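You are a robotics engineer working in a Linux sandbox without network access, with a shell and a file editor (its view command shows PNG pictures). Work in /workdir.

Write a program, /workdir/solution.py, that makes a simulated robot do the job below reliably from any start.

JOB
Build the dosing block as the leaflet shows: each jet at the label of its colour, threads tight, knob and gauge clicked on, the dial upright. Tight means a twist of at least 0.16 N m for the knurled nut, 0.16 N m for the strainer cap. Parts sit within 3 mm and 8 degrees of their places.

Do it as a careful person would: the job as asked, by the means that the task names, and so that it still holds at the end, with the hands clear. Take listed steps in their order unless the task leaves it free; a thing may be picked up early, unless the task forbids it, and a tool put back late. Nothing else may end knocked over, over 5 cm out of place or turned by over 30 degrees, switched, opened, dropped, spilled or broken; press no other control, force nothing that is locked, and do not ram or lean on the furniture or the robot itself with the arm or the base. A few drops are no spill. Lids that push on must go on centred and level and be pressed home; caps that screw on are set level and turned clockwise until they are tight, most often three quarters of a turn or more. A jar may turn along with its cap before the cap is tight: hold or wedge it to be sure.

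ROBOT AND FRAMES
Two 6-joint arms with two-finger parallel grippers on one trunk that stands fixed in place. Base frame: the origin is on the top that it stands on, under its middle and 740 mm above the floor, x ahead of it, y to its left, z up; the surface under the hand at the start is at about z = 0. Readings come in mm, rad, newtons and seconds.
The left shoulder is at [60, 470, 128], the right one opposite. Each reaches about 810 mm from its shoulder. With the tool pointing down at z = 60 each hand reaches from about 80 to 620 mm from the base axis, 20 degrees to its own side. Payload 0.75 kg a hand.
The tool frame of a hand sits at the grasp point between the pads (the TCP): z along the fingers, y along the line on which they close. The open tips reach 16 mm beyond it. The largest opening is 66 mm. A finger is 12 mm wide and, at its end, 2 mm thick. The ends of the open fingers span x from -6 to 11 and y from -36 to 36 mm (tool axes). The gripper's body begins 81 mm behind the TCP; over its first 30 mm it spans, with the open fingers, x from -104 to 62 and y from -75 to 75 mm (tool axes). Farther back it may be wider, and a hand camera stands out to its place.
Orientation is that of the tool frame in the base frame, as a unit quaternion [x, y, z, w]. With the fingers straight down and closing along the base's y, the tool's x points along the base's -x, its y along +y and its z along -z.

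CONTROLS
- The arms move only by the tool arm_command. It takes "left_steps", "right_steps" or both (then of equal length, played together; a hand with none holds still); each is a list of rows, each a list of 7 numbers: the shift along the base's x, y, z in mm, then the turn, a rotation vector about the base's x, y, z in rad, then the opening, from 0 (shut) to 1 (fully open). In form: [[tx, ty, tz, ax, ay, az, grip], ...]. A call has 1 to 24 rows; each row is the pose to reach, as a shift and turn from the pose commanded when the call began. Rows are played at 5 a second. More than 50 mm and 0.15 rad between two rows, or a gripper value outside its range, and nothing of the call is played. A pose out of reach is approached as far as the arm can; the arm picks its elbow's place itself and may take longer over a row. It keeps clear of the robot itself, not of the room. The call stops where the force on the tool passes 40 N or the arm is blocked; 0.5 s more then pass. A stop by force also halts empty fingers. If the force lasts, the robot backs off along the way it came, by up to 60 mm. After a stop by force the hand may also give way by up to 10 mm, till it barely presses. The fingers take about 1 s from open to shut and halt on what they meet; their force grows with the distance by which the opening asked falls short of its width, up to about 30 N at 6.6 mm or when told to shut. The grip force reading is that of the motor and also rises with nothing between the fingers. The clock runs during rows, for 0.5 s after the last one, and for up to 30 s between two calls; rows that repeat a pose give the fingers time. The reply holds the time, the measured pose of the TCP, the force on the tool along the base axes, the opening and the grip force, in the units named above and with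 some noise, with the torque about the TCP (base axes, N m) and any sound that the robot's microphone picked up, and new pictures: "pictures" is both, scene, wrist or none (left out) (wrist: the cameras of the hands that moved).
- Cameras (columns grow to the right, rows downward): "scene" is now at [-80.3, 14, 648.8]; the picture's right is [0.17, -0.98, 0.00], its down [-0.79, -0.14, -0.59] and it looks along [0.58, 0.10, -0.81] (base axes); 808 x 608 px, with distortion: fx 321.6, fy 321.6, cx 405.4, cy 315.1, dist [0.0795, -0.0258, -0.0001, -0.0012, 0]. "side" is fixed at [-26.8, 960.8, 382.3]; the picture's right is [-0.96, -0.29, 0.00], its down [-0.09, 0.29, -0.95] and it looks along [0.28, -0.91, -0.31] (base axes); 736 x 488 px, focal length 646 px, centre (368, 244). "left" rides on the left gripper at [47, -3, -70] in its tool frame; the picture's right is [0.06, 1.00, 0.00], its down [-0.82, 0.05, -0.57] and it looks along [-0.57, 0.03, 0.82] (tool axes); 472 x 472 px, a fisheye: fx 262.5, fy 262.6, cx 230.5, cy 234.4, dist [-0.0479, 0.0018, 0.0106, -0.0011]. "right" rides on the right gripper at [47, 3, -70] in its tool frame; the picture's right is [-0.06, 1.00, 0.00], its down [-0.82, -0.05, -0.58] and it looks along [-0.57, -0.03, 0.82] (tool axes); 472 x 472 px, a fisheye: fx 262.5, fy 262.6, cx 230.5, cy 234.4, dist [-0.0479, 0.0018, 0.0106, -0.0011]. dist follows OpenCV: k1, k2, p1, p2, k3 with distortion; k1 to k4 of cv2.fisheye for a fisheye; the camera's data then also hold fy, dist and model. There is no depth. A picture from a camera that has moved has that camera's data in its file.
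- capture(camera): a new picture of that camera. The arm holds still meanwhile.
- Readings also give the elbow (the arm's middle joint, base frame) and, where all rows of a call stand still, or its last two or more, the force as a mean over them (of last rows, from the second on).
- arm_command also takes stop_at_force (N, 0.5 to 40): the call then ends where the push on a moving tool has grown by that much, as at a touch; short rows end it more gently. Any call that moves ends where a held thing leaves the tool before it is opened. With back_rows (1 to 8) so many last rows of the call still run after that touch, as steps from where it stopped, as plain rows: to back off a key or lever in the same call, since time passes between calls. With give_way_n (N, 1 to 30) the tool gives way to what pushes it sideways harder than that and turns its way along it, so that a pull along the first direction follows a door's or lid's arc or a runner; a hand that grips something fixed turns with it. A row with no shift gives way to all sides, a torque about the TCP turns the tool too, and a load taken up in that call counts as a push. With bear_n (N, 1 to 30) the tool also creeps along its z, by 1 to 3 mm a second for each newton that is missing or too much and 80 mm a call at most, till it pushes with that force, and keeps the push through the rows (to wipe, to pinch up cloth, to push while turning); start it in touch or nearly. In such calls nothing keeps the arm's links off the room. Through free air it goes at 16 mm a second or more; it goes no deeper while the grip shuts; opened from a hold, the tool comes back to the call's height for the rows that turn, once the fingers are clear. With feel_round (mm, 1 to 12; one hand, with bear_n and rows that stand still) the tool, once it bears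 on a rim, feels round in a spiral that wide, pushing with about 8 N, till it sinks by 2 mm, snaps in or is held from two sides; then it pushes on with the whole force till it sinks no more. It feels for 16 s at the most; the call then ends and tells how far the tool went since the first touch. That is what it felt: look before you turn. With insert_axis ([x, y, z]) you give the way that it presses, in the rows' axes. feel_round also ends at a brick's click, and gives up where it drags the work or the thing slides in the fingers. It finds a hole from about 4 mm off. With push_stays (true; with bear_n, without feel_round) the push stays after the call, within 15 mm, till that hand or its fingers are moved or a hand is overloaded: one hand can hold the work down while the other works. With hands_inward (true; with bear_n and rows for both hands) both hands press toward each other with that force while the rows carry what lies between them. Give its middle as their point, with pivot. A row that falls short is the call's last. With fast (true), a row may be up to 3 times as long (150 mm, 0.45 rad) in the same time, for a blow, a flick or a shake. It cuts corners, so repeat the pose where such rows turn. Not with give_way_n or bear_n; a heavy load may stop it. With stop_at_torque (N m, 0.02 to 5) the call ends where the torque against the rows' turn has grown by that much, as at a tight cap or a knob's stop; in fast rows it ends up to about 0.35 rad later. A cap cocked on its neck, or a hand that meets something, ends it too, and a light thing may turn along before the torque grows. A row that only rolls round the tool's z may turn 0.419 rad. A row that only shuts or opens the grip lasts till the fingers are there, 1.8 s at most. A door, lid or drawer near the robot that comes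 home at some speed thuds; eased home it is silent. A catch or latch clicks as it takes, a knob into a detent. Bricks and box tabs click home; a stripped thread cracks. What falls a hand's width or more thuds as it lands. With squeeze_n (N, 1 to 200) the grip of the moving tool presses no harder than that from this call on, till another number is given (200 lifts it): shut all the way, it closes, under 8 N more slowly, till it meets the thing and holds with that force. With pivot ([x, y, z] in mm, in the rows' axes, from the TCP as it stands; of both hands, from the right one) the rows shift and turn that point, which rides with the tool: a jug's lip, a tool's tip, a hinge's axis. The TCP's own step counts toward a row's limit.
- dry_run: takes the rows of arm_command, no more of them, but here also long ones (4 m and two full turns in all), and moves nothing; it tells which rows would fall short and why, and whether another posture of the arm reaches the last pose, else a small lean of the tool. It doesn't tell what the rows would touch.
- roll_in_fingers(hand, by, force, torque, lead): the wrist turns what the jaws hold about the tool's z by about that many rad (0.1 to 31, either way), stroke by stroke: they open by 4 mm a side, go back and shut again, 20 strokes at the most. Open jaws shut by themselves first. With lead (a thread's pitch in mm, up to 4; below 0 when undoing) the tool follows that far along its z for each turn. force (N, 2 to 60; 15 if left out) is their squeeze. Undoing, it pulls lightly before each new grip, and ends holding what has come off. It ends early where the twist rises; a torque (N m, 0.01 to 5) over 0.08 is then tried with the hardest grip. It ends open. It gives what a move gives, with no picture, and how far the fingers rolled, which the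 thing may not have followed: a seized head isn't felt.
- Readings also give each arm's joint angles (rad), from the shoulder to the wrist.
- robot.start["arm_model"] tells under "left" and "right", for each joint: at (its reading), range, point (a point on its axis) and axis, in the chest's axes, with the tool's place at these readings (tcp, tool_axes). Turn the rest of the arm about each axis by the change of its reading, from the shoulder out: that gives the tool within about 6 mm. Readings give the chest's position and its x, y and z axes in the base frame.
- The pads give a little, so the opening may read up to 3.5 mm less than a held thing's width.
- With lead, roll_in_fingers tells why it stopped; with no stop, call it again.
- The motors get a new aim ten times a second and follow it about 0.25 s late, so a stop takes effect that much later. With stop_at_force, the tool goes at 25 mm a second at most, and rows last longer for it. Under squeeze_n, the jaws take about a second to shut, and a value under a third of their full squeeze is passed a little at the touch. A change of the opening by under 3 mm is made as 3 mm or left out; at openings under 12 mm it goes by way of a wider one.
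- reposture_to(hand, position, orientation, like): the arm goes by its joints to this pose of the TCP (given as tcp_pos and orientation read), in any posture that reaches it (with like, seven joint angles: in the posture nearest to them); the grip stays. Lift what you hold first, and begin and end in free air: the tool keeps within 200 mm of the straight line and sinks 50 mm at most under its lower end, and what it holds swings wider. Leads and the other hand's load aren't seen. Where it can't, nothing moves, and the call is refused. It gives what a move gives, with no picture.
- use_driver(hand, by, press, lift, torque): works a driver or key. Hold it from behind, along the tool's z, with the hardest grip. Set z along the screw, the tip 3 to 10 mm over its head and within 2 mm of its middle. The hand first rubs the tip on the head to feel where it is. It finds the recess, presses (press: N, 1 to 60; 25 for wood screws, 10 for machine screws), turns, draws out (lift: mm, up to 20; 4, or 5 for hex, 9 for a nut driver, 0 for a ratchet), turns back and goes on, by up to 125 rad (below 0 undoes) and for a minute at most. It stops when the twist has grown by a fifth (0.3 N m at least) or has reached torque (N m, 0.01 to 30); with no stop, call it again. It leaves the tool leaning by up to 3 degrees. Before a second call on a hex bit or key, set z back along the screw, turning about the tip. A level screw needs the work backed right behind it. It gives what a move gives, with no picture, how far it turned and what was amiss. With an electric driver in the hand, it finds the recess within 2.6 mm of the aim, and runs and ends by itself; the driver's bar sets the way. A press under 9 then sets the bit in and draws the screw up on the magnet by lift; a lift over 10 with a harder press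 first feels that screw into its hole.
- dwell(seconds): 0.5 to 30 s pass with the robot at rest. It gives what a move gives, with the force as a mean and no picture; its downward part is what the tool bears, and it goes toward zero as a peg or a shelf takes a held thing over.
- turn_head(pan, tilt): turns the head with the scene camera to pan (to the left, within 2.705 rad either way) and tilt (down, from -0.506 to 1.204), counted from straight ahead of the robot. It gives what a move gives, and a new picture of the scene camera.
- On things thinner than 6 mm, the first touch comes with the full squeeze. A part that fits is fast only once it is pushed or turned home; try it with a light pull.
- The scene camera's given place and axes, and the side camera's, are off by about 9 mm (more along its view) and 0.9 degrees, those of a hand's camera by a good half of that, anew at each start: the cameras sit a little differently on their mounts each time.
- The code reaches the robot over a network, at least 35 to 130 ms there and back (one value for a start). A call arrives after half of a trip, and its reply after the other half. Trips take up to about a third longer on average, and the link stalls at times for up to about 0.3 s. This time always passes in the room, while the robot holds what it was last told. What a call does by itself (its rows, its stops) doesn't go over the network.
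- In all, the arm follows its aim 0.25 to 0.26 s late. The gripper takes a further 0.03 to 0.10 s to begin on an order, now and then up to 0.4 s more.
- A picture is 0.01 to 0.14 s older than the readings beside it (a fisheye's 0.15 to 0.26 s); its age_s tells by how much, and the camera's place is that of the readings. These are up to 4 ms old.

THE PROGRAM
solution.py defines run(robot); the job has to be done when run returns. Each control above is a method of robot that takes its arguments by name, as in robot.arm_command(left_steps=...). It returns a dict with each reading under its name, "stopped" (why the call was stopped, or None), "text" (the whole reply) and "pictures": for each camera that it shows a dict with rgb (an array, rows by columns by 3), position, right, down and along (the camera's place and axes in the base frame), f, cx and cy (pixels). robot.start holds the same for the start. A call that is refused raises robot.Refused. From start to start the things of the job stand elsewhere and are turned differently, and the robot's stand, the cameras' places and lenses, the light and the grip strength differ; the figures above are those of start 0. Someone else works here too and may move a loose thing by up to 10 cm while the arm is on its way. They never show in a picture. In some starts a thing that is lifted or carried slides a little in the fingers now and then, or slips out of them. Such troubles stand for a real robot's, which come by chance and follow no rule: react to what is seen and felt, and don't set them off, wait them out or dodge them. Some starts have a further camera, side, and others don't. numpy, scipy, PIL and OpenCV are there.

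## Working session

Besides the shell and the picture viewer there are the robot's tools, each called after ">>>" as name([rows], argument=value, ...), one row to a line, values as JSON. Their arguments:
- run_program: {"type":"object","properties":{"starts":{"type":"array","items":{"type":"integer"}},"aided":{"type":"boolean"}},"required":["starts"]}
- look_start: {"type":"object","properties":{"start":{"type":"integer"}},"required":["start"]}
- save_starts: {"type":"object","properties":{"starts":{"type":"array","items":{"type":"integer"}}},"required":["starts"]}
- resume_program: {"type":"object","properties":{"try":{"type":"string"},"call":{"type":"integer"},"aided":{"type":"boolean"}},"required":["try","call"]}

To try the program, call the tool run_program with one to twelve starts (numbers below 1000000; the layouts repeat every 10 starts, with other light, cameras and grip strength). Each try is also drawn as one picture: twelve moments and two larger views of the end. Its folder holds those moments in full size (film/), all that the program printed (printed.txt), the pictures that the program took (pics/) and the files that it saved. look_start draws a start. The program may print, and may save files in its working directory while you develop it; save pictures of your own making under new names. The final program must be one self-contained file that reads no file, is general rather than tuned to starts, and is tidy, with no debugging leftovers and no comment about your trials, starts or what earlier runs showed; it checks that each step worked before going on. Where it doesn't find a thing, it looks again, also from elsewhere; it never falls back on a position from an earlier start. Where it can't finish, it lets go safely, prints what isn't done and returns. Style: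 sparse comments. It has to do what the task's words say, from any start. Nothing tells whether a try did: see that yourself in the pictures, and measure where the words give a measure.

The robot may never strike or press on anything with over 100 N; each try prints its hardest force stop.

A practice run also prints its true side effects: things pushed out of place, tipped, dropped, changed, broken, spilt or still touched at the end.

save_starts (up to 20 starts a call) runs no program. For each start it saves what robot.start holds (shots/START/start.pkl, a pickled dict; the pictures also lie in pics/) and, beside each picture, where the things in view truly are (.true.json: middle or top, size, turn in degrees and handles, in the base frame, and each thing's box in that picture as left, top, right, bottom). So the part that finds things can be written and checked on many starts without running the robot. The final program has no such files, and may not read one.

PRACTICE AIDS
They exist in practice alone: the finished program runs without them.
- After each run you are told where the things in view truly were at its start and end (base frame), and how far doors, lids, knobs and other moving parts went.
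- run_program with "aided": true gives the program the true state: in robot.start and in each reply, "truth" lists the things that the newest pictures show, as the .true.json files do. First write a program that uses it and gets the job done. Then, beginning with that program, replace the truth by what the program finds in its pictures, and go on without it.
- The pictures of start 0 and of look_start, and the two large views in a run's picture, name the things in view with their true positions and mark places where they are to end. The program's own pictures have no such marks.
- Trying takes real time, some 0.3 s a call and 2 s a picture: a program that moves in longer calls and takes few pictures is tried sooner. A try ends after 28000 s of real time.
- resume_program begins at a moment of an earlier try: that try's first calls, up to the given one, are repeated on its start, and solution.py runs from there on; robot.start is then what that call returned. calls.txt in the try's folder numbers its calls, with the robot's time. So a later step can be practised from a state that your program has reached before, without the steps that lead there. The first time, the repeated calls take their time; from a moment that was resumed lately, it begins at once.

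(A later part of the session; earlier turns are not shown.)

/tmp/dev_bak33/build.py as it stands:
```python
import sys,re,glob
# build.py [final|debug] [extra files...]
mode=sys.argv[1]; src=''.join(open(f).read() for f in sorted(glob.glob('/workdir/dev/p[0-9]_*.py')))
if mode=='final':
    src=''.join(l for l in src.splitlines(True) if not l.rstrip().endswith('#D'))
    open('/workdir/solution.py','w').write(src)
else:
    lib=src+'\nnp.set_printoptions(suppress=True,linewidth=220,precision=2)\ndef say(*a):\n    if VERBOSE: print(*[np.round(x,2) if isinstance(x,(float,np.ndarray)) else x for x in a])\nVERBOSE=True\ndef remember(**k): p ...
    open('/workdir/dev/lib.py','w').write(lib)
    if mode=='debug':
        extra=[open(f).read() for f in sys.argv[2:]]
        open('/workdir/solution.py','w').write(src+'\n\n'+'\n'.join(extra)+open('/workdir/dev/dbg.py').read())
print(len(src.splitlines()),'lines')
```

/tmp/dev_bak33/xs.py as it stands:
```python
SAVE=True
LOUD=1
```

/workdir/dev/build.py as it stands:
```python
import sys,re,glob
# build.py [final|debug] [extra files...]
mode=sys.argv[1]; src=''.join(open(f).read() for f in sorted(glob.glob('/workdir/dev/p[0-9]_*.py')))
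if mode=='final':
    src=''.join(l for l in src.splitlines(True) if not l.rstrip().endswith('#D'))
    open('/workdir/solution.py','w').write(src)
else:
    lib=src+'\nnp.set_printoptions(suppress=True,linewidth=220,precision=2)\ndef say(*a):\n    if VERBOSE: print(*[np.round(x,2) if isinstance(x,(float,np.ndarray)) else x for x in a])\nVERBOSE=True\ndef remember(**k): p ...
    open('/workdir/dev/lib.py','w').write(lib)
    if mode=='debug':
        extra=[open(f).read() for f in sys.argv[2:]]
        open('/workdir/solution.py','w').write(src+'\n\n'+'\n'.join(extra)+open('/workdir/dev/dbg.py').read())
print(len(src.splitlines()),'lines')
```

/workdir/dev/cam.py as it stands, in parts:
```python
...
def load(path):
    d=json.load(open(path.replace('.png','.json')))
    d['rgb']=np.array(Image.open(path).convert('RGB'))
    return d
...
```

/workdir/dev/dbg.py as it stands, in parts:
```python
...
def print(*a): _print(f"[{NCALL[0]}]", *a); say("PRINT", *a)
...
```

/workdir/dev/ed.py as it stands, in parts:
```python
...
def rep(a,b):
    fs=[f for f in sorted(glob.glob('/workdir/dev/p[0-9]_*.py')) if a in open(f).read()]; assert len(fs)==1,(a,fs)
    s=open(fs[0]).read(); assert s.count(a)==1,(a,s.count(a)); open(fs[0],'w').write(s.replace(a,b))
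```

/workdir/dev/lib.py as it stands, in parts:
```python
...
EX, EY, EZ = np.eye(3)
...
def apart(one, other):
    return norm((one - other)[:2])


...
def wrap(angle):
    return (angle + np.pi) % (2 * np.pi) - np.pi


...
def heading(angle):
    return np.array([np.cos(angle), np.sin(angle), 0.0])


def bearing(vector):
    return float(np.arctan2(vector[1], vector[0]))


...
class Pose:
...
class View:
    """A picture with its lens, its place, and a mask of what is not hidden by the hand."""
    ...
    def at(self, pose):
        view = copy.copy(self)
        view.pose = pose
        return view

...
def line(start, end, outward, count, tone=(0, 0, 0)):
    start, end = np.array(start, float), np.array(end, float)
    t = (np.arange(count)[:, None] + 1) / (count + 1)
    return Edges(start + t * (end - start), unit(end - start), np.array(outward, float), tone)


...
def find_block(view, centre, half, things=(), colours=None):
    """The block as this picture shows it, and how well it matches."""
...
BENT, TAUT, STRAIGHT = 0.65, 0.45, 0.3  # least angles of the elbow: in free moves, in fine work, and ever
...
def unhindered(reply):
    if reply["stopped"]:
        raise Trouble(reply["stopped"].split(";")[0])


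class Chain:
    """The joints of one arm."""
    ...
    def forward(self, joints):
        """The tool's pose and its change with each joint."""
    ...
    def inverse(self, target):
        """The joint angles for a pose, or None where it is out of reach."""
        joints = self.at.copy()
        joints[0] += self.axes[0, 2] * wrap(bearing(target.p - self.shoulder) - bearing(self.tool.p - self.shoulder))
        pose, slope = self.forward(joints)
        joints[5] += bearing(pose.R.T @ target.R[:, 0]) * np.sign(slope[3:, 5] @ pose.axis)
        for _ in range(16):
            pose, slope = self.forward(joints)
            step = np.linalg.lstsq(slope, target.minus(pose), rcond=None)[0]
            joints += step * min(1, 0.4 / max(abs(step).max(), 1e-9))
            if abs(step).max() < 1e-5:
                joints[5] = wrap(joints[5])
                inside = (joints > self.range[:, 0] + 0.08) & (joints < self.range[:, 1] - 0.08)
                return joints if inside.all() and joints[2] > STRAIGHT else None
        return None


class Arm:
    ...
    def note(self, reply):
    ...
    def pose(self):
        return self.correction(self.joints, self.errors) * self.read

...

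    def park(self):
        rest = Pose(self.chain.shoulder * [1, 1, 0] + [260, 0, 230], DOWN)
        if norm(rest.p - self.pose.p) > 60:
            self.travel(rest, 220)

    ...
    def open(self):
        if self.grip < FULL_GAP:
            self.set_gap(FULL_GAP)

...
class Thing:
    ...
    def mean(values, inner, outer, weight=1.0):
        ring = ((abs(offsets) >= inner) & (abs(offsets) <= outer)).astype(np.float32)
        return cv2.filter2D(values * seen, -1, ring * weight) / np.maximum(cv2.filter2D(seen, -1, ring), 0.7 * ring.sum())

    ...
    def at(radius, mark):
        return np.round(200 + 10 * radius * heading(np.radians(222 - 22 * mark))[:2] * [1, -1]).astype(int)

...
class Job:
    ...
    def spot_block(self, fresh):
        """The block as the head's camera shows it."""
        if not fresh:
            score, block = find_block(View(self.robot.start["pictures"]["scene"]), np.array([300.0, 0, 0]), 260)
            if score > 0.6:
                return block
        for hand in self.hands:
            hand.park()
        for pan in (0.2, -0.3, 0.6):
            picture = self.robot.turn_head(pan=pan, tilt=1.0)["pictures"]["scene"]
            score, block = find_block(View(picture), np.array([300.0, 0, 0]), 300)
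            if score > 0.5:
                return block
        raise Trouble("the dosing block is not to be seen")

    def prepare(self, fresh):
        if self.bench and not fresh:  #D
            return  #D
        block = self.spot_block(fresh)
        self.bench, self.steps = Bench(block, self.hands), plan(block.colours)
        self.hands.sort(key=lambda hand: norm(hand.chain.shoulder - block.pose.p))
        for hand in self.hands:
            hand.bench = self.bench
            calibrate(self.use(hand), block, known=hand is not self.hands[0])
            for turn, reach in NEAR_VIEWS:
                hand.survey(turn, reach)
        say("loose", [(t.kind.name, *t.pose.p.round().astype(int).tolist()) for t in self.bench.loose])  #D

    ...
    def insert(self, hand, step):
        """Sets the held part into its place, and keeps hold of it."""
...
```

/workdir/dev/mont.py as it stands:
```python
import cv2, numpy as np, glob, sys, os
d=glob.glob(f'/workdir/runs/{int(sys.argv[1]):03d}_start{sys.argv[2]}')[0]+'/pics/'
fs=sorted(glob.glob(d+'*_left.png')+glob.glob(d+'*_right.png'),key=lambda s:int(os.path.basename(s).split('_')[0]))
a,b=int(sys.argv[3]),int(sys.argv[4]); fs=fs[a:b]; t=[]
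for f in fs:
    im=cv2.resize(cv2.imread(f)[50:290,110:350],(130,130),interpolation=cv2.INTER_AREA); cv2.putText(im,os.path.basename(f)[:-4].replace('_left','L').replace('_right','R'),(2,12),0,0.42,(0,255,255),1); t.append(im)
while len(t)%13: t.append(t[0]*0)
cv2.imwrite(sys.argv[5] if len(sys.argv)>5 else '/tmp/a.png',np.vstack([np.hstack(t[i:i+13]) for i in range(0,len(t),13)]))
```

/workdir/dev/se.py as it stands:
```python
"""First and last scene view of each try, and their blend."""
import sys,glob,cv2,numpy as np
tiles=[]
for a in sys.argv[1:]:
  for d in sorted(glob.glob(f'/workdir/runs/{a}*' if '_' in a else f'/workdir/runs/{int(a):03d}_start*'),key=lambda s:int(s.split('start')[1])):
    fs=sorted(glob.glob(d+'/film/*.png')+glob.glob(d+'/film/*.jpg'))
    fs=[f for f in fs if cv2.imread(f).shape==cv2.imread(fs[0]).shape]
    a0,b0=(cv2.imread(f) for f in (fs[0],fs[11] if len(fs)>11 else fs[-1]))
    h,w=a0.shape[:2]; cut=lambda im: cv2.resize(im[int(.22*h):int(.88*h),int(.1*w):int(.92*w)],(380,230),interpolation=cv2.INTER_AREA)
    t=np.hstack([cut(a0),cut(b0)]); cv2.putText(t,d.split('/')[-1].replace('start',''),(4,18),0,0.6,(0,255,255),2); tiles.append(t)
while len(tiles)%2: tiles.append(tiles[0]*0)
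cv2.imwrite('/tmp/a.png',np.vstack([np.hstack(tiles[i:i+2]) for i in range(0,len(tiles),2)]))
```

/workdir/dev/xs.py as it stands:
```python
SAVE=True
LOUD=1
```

```bash
cd /workdir/dev; mkdir -p bak45; cp p?_*.py bak45/; cat ed.py; python - <<'E'
from ed import rep
rep('''        joints = self.at.copy()
        joints[0] += self.axes[0, 2] * wrap(bearing(target.p - self.shoulder) - bearing(self.tool.p - self.shoulder))
''','''        turn = wrap(bearing(target.p - self.shoulder) - bearing(self.tool.p - self.shoulder))
        joints = np.array([self.at[0] + self.axes[0, 2] * turn, 0, np.pi / 2, 0, np.pi / 2, 0])
''')
rep('''    def park(self):
''','''    def bend(self):
        """Draws the hand in by the joints, if the elbow is too straight to move it along a line."""
        if self.joints[2] < STRAIGHT:
            target = Pose(self.read.p + 80 * heading(bearing(self.chain.shoulder - self.read.p)) + 20 * EZ, self.read.R)
            unhindered(self.note(self.robot.reposture_to(
                hand=self.side, position=target.p.tolist(), orientation=Rotation.from_matrix(target.R).as_quat().tolist(),
                like=np.insert(self.chain.inverse(target), 2, 0).tolist())))

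    def park(self):
''')
rep('''        block = self.spot_block(fresh)
''','''        for hand in self.hands:
            hand.bend()
        block = self.spot_block(fresh)
''')
E
python build.py lib; cat > ik.py <<'E'
from lib import *
import pickle,importlib.util,sys
spec=importlib.util.spec_from_file_location('old','/workdir/dev/final_44.py'); old=importlib.util.module_from_spec(spec); sys.modules['old']=old; spec.loader.exec_module(old)
rng=np.random.default_rng(0)
for s in (0,1,16,208):
    d=pickle.load(open(f'/workdir/shots/{s}/start.pkl','rb'))
    for side in ('left','right'):
        c,o=Chain(d,side),old.Chain(d,side); n=np.zeros(4,int)
        for _ in range(300):
            j=np.array([rng.uniform(-1.5,1.5),rng.uniform(-.8,1.2),rng.uniform(.32,2.6),rng.uniform(-1,1),0,rng.uniform(-2.9,2.9)]); j[4]=3.18-j[1]-j[2]+rng.uniform(-.9,.9)
            p=c.forward(j)[0]
            if not(0.25<j[4]<2.1 and 10<p.p[2]<300): continue
            a,b=c.inverse(p),o.inverse(old.Pose(p.p,p.R))
            n+=[1,a is not None and abs(a-j).max()<1e-3,b is not None and abs(b-j).max()<1e-3,a is not None and abs(a-j).max()>1e-3]
        print(s,side,'tests, new ok, old ok, new other',n)
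E
python ik.py
```

```text
import glob
def rep(a,b):
    fs=[f for f in sorted(glob.glob('/workdir/dev/p[0-9]_*.py')) if a in open(f).read()]; assert len(fs)==1,(a,fs)
    s=open(fs[0]).read(); assert s.count(a)==1,(a,s.count(a)); open(fs[0],'w').write(s.replace(a,b))
1938 lines
0 left tests, new ok, old ok, new other [84 84 84  0]
0 right tests, new ok, old ok, new other [97 97 97  0]
1 left tests, new ok, old ok, new other [96 94 94  0]
1 right tests, new ok, old ok, new other [82 81 81  0]
16 left tests, new ok, old ok, new other [93 92 92  0]
16 right tests, new ok, old ok, new other [106 106 105   0]
208 left tests, new ok, old ok, new other [86 85 85  0]
208 right tests, new ok, old ok, new other [81 80  3  0]
```

>>> save_starts(starts=[2000,2001,2002,2003,2004,2005,2006,2007,2008,2009,2010,2011,2012,2013,2014,2015,2016,2017,2018,2019])

```text
shots/2000: start.pkl, pics/000_scene.true.json, pics/000_right.true.json, pics/000_left.true.json, pics/000_side.true.json
shots/2001: start.pkl, pics/000_scene.true.json, pics/000_right.true.json, pics/000_left.true.json, pics/000_side.true.json
shots/2002: start.pkl, pics/000_scene.true.json, pics/000_right.true.json, pics/000_left.true.json, pics/000_side.true.json
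shots/2003: start.pkl, pics/000_scene.true.json, pics/000_right.true.json, pics/000_left.true.json, pics/000_side.true.json
shots/2004: start.pkl, pics/000_scene.true.json, pics/000_right.true.json, pics/000_left.true.json, pics/000_side.true.json
shots/2005: start.pkl, pics/000_scene.true.json, pics/000_right.true.json, pics/000_left.true.json, pics/000_side.true.json
shots/2006: start.pkl, pics/000_scene.true.json, pics/000_right.true.json, pics/000_left.true.json, pics/000_side.true.json
shots/2007: start.pkl, pics/000_scene.true.json, pics/000_right.true.json, pics/000_left.true.json, pics/000_side.true.json
shots/2008: start.pkl, pics/000_scene.true.json, pics/000_right.true.json, pics/000_left.true.json, pics/000_side.true.json
shots/2009: start.pkl, pics/000_scene.true.json, pics/000_right.true.json, pics/000_left.true.json, pics/000_side.true.json
shots/2010: start.pkl, pics/000_scene.true.json, pics/000_right.true.json, pics/000_left.true.json, pics/000_side.true.json
shots/2011: start.pkl, pics/000_scene.true.json, pics/000_right.true.json, pics/000_left.true.json, pics/000_side.true.json
shots/2012: start.pkl, pics/000_scene.true.json, pics/000_right.true.json, pics/000_left.true.json, pics/000_side.true.json
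shots/2013: start.pkl, pics/000_scene.true.json, pics/000_right.true.json, pics/000_left.true.json, pics/000_side.true.json
shots/2014: start.pkl, pics/000_scene.true.json, pics/000_right.true.json, pics/000_left.true.json, pics/000_side.true.json
shots/2015: start.pkl, pics/000_scene.true.json, pics/000_right.true.json, pics/000_left.true.json, pics/000_side.true.json
shots/2016: start.pkl, pics/000_scene.true.json, pics/000_right.true.json, pics/000_left.true.json, pics/000_side.true.json
shots/2017: start.pkl, pics/000_scene.true.json, pics/000_right.true.json, pics/000_left.true.json, pics/000_side.true.json
shots/2018: start.pkl, pics/000_scene.true.json, pics/000_right.true.json, pics/000_left.true.json, pics/000_side.true.json
shots/2019: start.pkl, pics/000_scene.true.json, pics/000_right.true.json, pics/000_left.true.json, pics/000_side.true.json
```

>>> save_starts(starts=[2020,2021,2022,2023,2024,2025,2026,2027,2028,2029,2030,2031,2032,2033,2034,2035,2036,2037,2038,2039])

```text
shots/2020: start.pkl, pics/000_scene.true.json, pics/000_right.true.json, pics/000_left.true.json, pics/000_side.true.json
shots/2021: start.pkl, pics/000_scene.true.json, pics/000_right.true.json, pics/000_left.true.json, pics/000_side.true.json
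shots/2022: start.pkl, pics/000_scene.true.json, pics/000_right.true.json, pics/000_left.true.json, pics/000_side.true.json
shots/2023: start.pkl, pics/000_scene.true.json, pics/000_right.true.json, pics/000_left.true.json, pics/000_side.true.json
shots/2024: start.pkl, pics/000_scene.true.json, pics/000_right.true.json, pics/000_left.true.json, pics/000_side.true.json
shots/2025: start.pkl, pics/000_scene.true.json, pics/000_right.true.json, pics/000_left.true.json, pics/000_side.true.json
shots/2026: start.pkl, pics/000_scene.true.json, pics/000_right.true.json, pics/000_left.true.json, pics/000_side.true.json
shots/2027: start.pkl, pics/000_scene.true.json, pics/000_right.true.json, pics/000_left.true.json, pics/000_side.true.json
shots/2028: start.pkl, pics/000_scene.true.json, pics/000_right.true.json, pics/000_left.true.json, pics/000_side.true.json
shots/2029: start.pkl, pics/000_scene.true.json, pics/000_right.true.json, pics/000_left.true.json, pics/000_side.true.json
shots/2030: start.pkl, pics/000_scene.true.json, pics/000_right.true.json, pics/000_left.true.json, pics/000_side.true.json
shots/2031: start.pkl, pics/000_scene.true.json, pics/000_right.true.json, pics/000_left.true.json, pics/000_side.true.json
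shots/2032: start.pkl, pics/000_scene.true.json, pics/000_right.true.json, pics/000_left.true.json, pics/000_side.true.json
shots/2033: start.pkl, pics/000_scene.true.json, pics/000_right.true.json, pics/000_left.true.json, pics/000_side.true.json
shots/2034: start.pkl, pics/000_scene.true.json, pics/000_right.true.json, pics/000_left.true.json, pics/000_side.true.json
shots/2035: start.pkl, pics/000_scene.true.json, pics/000_right.true.json, pics/000_left.true.json, pics/000_side.true.json
shots/2036: start.pkl, pics/000_scene.true.json, pics/000_right.true.json, pics/000_left.true.json, pics/000_side.true.json
shots/2037: start.pkl, pics/000_scene.true.json, pics/000_right.true.json, pics/000_left.true.json, pics/000_side.true.json
shots/2038: start.pkl, pics/000_scene.true.json, pics/000_right.true.json, pics/000_left.true.json, pics/000_side.true.json
shots/2039: start.pkl, pics/000_scene.true.json, pics/000_right.true.json, pics/000_left.true.json, pics/000_side.true.json
```

>>> save_starts(starts=[2040,2041,2042,2043,2044,2045,2046,2047,2048,2049,2050,2051,2052,2053,2054,2055,2056,2057,2058,2059])

```text
shots/2040: start.pkl, pics/000_scene.true.json, pics/000_right.true.json, pics/000_left.true.json, pics/000_side.true.json
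shots/2041: start.pkl, pics/000_scene.true.json, pics/000_right.true.json, pics/000_left.true.json, pics/000_side.true.json
shots/2042: start.pkl, pics/000_scene.true.json, pics/000_right.true.json, pics/000_left.true.json, pics/000_side.true.json
shots/2043: start.pkl, pics/000_scene.true.json, pics/000_right.true.json, pics/000_left.true.json, pics/000_side.true.json
shots/2044: start.pkl, pics/000_scene.true.json, pics/000_right.true.json, pics/000_left.true.json, pics/000_side.true.json
shots/2045: start.pkl, pics/000_scene.true.json, pics/000_right.true.json, pics/000_left.true.json, pics/000_side.true.json
shots/2046: start.pkl, pics/000_scene.true.json, pics/000_right.true.json, pics/000_left.true.json, pics/000_side.true.json
shots/2047: start.pkl, pics/000_scene.true.json, pics/000_right.true.json, pics/000_left.true.json, pics/000_side.true.json
shots/2048: start.pkl, pics/000_scene.true.json, pics/000_right.true.json, pics/000_left.true.json, pics/000_side.true.json
shots/2049: start.pkl, pics/000_scene.true.json, pics/000_right.true.json, pics/000_left.true.json, pics/000_side.true.json
shots/2050: start.pkl, pics/000_scene.true.json, pics/000_right.true.json, pics/000_left.true.json, pics/000_side.true.json
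shots/2051: start.pkl, pics/000_scene.true.json, pics/000_right.true.json, pics/000_left.true.json, pics/000_side.true.json
shots/2052: start.pkl, pics/000_scene.true.json, pics/000_right.true.json, pics/000_left.true.json, pics/000_side.true.json
shots/2053: start.pkl, pics/000_scene.true.json, pics/000_right.true.json, pics/000_left.true.json, pics/000_side.true.json
shots/2054: start.pkl, pics/000_scene.true.json, pics/000_right.true.json, pics/000_left.true.json, pics/000_side.true.json
shots/2055: start.pkl, pics/000_scene.true.json, pics/000_right.true.json, pics/000_left.true.json, pics/000_side.true.json
shots/2056: start.pkl, pics/000_scene.true.json, pics/000_right.true.json, pics/000_left.true.json, pics/000_side.true.json
shots/2057: start.pkl, pics/000_scene.true.json, pics/000_right.true.json, pics/000_left.true.json, pics/000_side.true.json
shots/2058: start.pkl, pics/000_scene.true.json, pics/000_right.true.json, pics/000_left.true.json, pics/000_side.true.json
shots/2059: start.pkl, pics/000_scene.true.json, pics/000_right.true.json, pics/000_left.true.json, pics/000_side.true.json
```

>>> save_starts(starts=[2060,2061,2062,2063,2064,2065,2066,2067,2068,2069,2070,2071,2072,2073,2074,2075,2076,2077,2078,2079])

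```text
shots/2060: start.pkl, pics/000_scene.true.json, pics/000_right.true.json, pics/000_left.true.json, pics/000_side.true.json
shots/2061: start.pkl, pics/000_scene.true.json, pics/000_right.true.json, pics/000_left.true.json, pics/000_side.true.json
shots/2062: start.pkl, pics/000_scene.true.json, pics/000_right.true.json, pics/000_left.true.json, pics/000_side.true.json
shots/2063: start.pkl, pics/000_scene.true.json, pics/000_right.true.json, pics/000_left.true.json, pics/000_side.true.json
shots/2064: start.pkl, pics/000_scene.true.json, pics/000_right.true.json, pics/000_left.true.json, pics/000_side.true.json
shots/2065: start.pkl, pics/000_scene.true.json, pics/000_right.true.json, pics/000_left.true.json, pics/000_side.true.json
shots/2066: start.pkl, pics/000_scene.true.json, pics/000_right.true.json, pics/000_left.true.json, pics/000_side.true.json
shots/2067: start.pkl, pics/000_scene.true.json, pics/000_right.true.json, pics/000_left.true.json, pics/000_side.true.json
shots/2068: start.pkl, pics/000_scene.true.json, pics/000_right.true.json, pics/000_left.true.json, pics/000_side.true.json
shots/2069: start.pkl, pics/000_scene.true.json, pics/000_right.true.json, pics/000_left.true.json, pics/000_side.true.json
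shots/2070: start.pkl, pics/000_scene.true.json, pics/000_right.true.json, pics/000_left.true.json, pics/000_side.true.json
shots/2071: start.pkl, pics/000_scene.true.json, pics/000_right.true.json, pics/000_left.true.json, pics/000_side.true.json
shots/2072: start.pkl, pics/000_scene.true.json, pics/000_right.true.json, pics/000_left.true.json, pics/000_side.true.json
shots/2073: start.pkl, pics/000_scene.true.json, pics/000_right.true.json, pics/000_left.true.json, pics/000_side.true.json
shots/2074: start.pkl, pics/000_scene.true.json, pics/000_right.true.json, pics/000_left.true.json, pics/000_side.true.json
shots/2075: start.pkl, pics/000_scene.true.json, pics/000_right.true.json, pics/000_left.true.json, pics/000_side.true.json
shots/2076: start.pkl, pics/000_scene.true.json, pics/000_right.true.json, pics/000_left.true.json, pics/000_side.true.json
shots/2077: start.pkl, pics/000_scene.true.json, pics/000_right.true.json, pics/000_left.true.json, pics/000_side.true.json
shots/2078: start.pkl, pics/000_scene.true.json, pics/000_right.true.json, pics/000_left.true.json, pics/000_side.true.json
shots/2079: start.pkl, pics/000_scene.true.json, pics/000_right.true.json, pics/000_left.true.json, pics/000_side.true.json
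```

>>> save_starts(starts=[2080,2081,2082,2083,2084,2085,2086,2087,2088,2089,2090,2091,2092,2093,2094,2095,2096,2097,2098,2099])

```text
shots/2080: start.pkl, pics/000_scene.true.json, pics/000_right.true.json, pics/000_left.true.json, pics/000_side.true.json
shots/2081: start.pkl, pics/000_scene.true.json, pics/000_right.true.json, pics/000_left.true.json, pics/000_side.true.json
shots/2082: start.pkl, pics/000_scene.true.json, pics/000_right.true.json, pics/000_left.true.json, pics/000_side.true.json
shots/2083: start.pkl, pics/000_scene.true.json, pics/000_right.true.json, pics/000_left.true.json, pics/000_side.true.json
shots/2084: start.pkl, pics/000_scene.true.json, pics/000_right.true.json, pics/000_left.true.json, pics/000_side.true.json
shots/2085: start.pkl, pics/000_scene.true.json, pics/000_right.true.json, pics/000_left.true.json, pics/000_side.true.json
shots/2086: start.pkl, pics/000_scene.true.json, pics/000_right.true.json, pics/000_left.true.json, pics/000_side.true.json
shots/2087: start.pkl, pics/000_scene.true.json, pics/000_right.true.json, pics/000_left.true.json, pics/000_side.true.json
shots/2088: start.pkl, pics/000_scene.true.json, pics/000_right.true.json, pics/000_left.true.json, pics/000_side.true.json
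shots/2089: start.pkl, pics/000_scene.true.json, pics/000_right.true.json, pics/000_left.true.json, pics/000_side.true.json
shots/2090: start.pkl, pics/000_scene.true.json, pics/000_right.true.json, pics/000_left.true.json, pics/000_side.true.json
shots/2091: start.pkl, pics/000_scene.true.json, pics/000_right.true.json, pics/000_left.true.json, pics/000_side.true.json
shots/2092: start.pkl, pics/000_scene.true.json, pics/000_right.true.json, pics/000_left.true.json, pics/000_side.true.json
shots/2093: start.pkl, pics/000_scene.true.json, pics/000_right.true.json, pics/000_left.true.json, pics/000_side.true.json
shots/2094: start.pkl, pics/000_scene.true.json, pics/000_right.true.json, pics/000_left.true.json, pics/000_side.true.json
shots/2095: start.pkl, pics/000_scene.true.json, pics/000_right.true.json, pics/000_left.true.json, pics/000_side.true.json
shots/2096: start.pkl, pics/000_scene.true.json, pics/000_right.true.json, pics/000_left.true.json, pics/000_side.true.json
shots/2097: start.pkl, pics/000_scene.true.json, pics/000_right.true.json, pics/000_left.true.json, pics/000_side.true.json
shots/2098: start.pkl, pics/000_scene.true.json, pics/000_right.true.json, pics/000_left.true.json, pics/000_side.true.json
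shots/2099: start.pkl, pics/000_scene.true.json, pics/000_right.true.json, pics/000_left.true.json, pics/000_side.true.json
```

```bash
cd /workdir/dev; export OMP_NUM_THREADS=1 OPENBLAS_NUM_THREADS=1; cat > op.py <<'E'
from lib import *
import lib,pickle,json,glob,sys
lib.VERBOSE=False
rows=[]
for s in range(2000+int(sys.argv[1]),2100,2):
    d=pickle.load(open(f'/workdir/shots/{s}/start.pkl','rb'))
    tr=json.load(open(f'/workdir/shots/{s}/pics/000_scene.true.json'))
    tr=tr if isinstance(tr,list) else tr.get('things',tr)
    b=[t for t in tr if t['name']=='dosing block']
    score,block=find_block(View(d['pictures']['scene']),np.array([300.,0,0]),260)
    err=apart(block.pose.p,np.array(b[0]['middle'])) if b else -1
    lv=[float(np.median(d['pictures'][k]['rgb'])) for k in ('scene','left','right')]
    cast=[np.log(np.mean(d['pictures'][k]['rgb'][...,0])/np.mean(d['pictures'][k]['rgb'][...,2])) for k in ('scene','left','right')]
    rows.append((s,score,err,*d['left_tcp_pos'],*d['right_tcp_pos'],d['left_joint angles'][3],d['right_joint angles'][3],*lv,*cast,d['left_opening'],d['right_opening'],d['chest position'][2],d['arm_model']['left']['point'][0][1],block.colours==('green','blue','red')))
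np.save(f'/tmp/op{sys.argv[1]}.npy',np.array(rows,float))
E
(timeout 500 python op.py 0 & timeout 500 python op.py 1; wait); python - <<'E'
import numpy as np
np.set_printoptions(suppress=True,precision=2,linewidth=200)
a=np.r_[np.load('/tmp/op0.npy'),np.load('/tmp/op1.npy')]
names='s score err lx ly lz rx ry rz lelb relb lvS lvL lvR cS cL cR lo ro chest shy col'.split()
for i,n in enumerate(names[1:],1):
    o=np.argsort(a[:,i]); print(n.ljust(6),'low',[(int(a[k,0]),round(float(a[k,i]),2)) for k in o[:3]],'high',[(int(a[k,0]),round(float(a[k,i]),2)) for k in o[-2:]])
print(np.sort(a[:,10])[:15], (a[:,1]<0.6).sum(), a[(a[:,1]>0.6),2].max())
E
```

```text
Traceback (most recent call last):
  File "/workdir/dev/op.py", line 11, in <module>
    err=apart(block.pose.p,np.array(b[0]['middle'])) if b else -1
                                    ~~~~^^^^^^^^^^
KeyError: 'middle'
Traceback (most recent call last):
  File "/workdir/dev/op.py", line 11, in <module>
    err=apart(block.pose.p,np.array(b[0]['middle'])) if b else -1
                                    ~~~~^^^^^^^^^^
KeyError: 'middle'
Traceback (most recent call last):
  File "<stdin>", line 3, in <module>
FileNotFoundError: [Errno 2] No such file or directory: '/tmp/op0.npy'
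```

```bash
cd /workdir/dev; export OMP_NUM_THREADS=1 OPENBLAS_NUM_THREADS=1; python -c "
import json;t=json.load(open('/workdir/shots/2000/pics/000_scene.true.json'));t=t if isinstance(t,list) else t.get('things',t);print([x for x in t if x['name']=='dosing block'])"; sed -i "s/b\[0\]\['middle'\]/[v for k,v in b[0].items() if 'middle' in k][0]/" op.py
(timeout 500 python op.py 0 & timeout 500 python op.py 1; wait); python - <<'E'
import numpy as np
np.set_printoptions(suppress=True,precision=2,linewidth=200)
a=np.r_[np.load('/tmp/op0.npy'),np.load('/tmp/op1.npy')]
names='s score err lx ly lz rx ry rz lelb relb lvS lvL lvR cS cL cR lo ro chest shy col'.split()
for i,n in enumerate(names[1:],1):
    o=np.argsort(a[:,i]); print(n.ljust(6),'low',[(int(a[k,0]),round(float(a[k,i]),2)) for k in o[:3]],'high',[(int(a[k,0]),round(float(a[k,i]),2)) for k in o[-2:]])
print(np.sort(a[:,10])[:15], (a[:,1]<0.6).sum(), a[(a[:,1]>0.6),2].max())
E
```

```text
[{'name': 'dosing block', 'centre': [315.0, 106.0, 30.0], 'size': [250.0, 156.0, 60.0], 'yaw': -166.0, 'tilt': 0, 'foot_top_z': [0.0, 60.0], 'box': [392, 282, 472, 388]}]Traceback (most recent call last):
  File "/workdir/dev/op.py", line 11, in <module>
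    err=apart(block.pose.p,np.array([v for k,v in b[0].items() if 'middle' in k][0])) if b else -1
                                    ~~~~~~~~~~~~~~~~~~~~~~~~~~~~~~~~~~~~~~~~~~~~^^^
IndexError: list index out of range
Traceback (most recent call last):
  File "/workdir/dev/op.py", line 11, in <module>
    err=apart(block.pose.p,np.array([v for k,v in b[0].items() if 'middle' in k][0])) if b else -1
                                    ~~~~~~~~~~~~~~~~~~~~~~~~~~~~~~~~~~~~~~~~~~~~^^^
IndexError: list index out of range
Traceback (most recent call last):
  File "<stdin>", line 3, in <module>
FileNotFoundError: [Errno 2] No such file or directory: '/tmp/op0.npy'
```

```bash
cd /workdir/dev; export OMP_NUM_THREADS=1 OPENBLAS_NUM_THREADS=1; sed -i "s/'middle' in k/'centre' in k/" op.py
(timeout 500 python op.py 0 & timeout 500 python op.py 1; wait); python - <<'E'
import numpy as np
np.set_printoptions(suppress=True,precision=2,linewidth=200)
a=np.r_[np.load('/tmp/op0.npy'),np.load('/tmp/op1.npy')]
names='s score err lx ly lz rx ry rz lelb relb lvS lvL lvR cS cL cR lo ro chest shy col'.split()
for i,n in enumerate(names[1:],1):
    o=np.argsort(a[:,i]); print(n.ljust(6),'low',[(int(a[k,0]),round(float(a[k,i]),2)) for k in o[:3]],'high',[(int(a[k,0]),round(float(a[k,i]),2)) for k in o[-2:]])
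print(np.sort(a[:,10])[:15], (a[:,1]<0.6).sum(), a[(a[:,1]>0.6),2].max())
E
```

```text
score  low [(2045, 0.78), (2034, 0.79), (2021, 0.79)] high [(2039, 0.92), (2069, 0.93)]
err    low [(2032, 0.31), (2083, 1.17), (2065, 1.41)] high [(2049, 27.78), (2011, 29.71)]
lx     low [(2069, 259.9), (2098, 263.0), (2050, 267.1)] high [(2047, 423.3), (2057, 428.1)]
ly     low [(2072, 283.3), (2087, 285.4), (2066, 285.6)] high [(2019, 479.1), (2073, 497.0)]
lz     low [(2057, 223.0), (2092, 224.4), (2006, 224.7)] high [(2080, 352.1), (2062, 353.2)]
rx     low [(2017, 287.8), (2022, 288.0), (2047, 288.0)] high [(2032, 396.0), (2092, 396.1)]
ry     low [(2034, -471.3), (2074, -471.3), (2026, -471.2)] high [(2003, 3.3), (2015, 4.3)]
rz     low [(2053, 202.8), (2005, 203.0), (2083, 203.0)] high [(2039, 224.0), (2041, 225.2)]
lelb   low [(2066, 1.28), (2072, 1.29), (2037, 1.31)] high [(2048, 1.85), (2022, 1.85)]
relb   low [(2015, 0.26), (2062, 0.29), (2056, 0.31)] high [(2099, 1.73), (2021, 1.73)]
lvS    low [(2070, 80.0), (2036, 90.0), (2038, 90.0)] high [(2048, 150.0), (2066, 152.0)]
lvL    low [(2036, 76.0), (2049, 80.0), (2092, 84.0)] high [(2076, 138.0), (2032, 189.0)]
lvR    low [(2085, 79.0), (2010, 87.0), (2025, 87.0)] high [(2086, 150.0), (2037, 150.0)]
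cS     low [(2082, -0.03), (2026, 0.06), (2066, 0.08)] high [(2060, 0.36), (2099, 0.42)]
cL     low [(2032, 0.14), (2019, 0.17), (2058, 0.19)] high [(2038, 0.44), (2073, 0.46)]
cR     low [(2004, 0.03), (2058, 0.05), (2007, 0.07)] high [(2019, 0.42), (2041, 0.42)]
lo     low [(2002, 65.9), (2014, 65.9), (2020, 65.9)] high [(2065, 66.1), (2097, 66.1)]
ro     low [(2002, 65.9), (2014, 65.9), (2020, 65.9)] high [(2065, 66.1), (2097, 66.1)]
chest  low [(2080, 127.7), (2027, 127.8), (2081, 127.8)] high [(2041, 128.2), (2073, 128.2)]
shy    low [(2000, 470.0), (2002, 470.0), (2004, 470.0)] high [(2097, 470.0), (2099, 470.0)]
col    low [(2000, 1.0), (2002, 1.0), (2004, 1.0)] high [(2097, 1.0), (2099, 1.0)]
[0.26 0.29 0.31 0.33 0.35 0.35 0.36 0.39 0.45 0.45 0.46 0.47 0.51 0.53 0.53] 0 29.711657208066356
```

```bash
cd /workdir/dev; for d in ../runs/045_*; do echo -n "${d: -3}:$(ls $d/pics/*.png | wc -l) "; done; python se.py 045; cp /tmp/a.png /tmp/se.png; python mont.py 45 206 38 64 /tmp/m0.png; python - <<'E'
import cv2,numpy as np
a=cv2.imread('/tmp/se.png'); m=cv2.imread('/tmp/m0.png'); a=cv2.resize(a,None,fx=0.8,fy=0.8,interpolation=cv2.INTER_AREA); m=cv2.resize(m,(a.shape[1],int(m.shape[0]*a.shape[1]/m.shape[1])),interpolation=cv2.INTER_AREA)
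cv2.imwrite('/tmp/a.png',np.vstack([a,m]))
E
```

```text
200:108 201:123 202:108 203:104 204:110 205:123 206:110 207:114 208:4 209:106 
```

View /tmp/a.png

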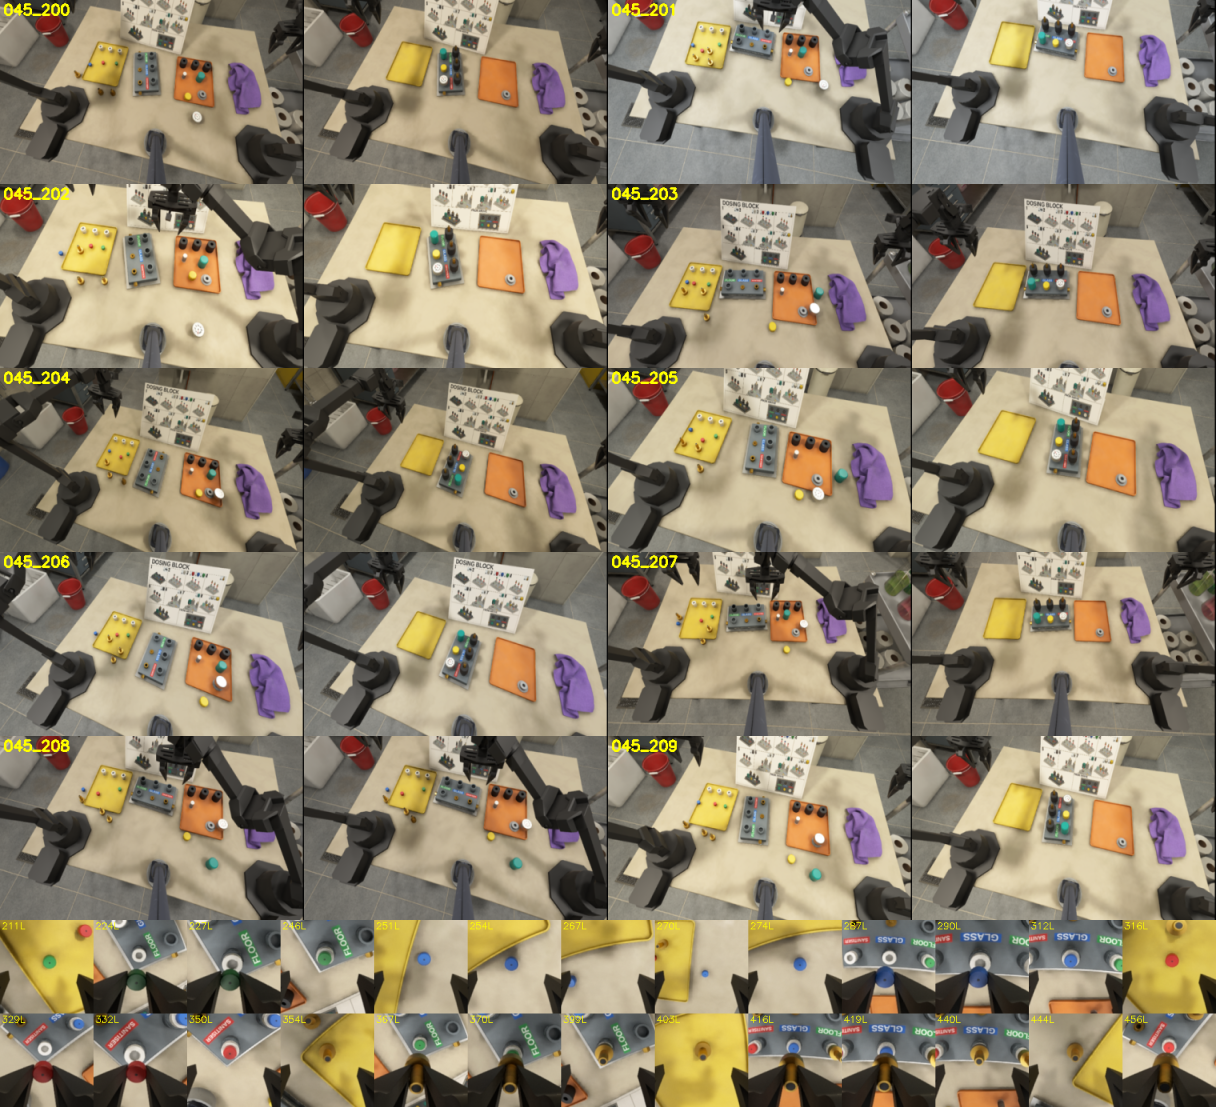

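```bash
cd /workdir/dev; python build.py debug xs.py
```

```text
1938 lines
```

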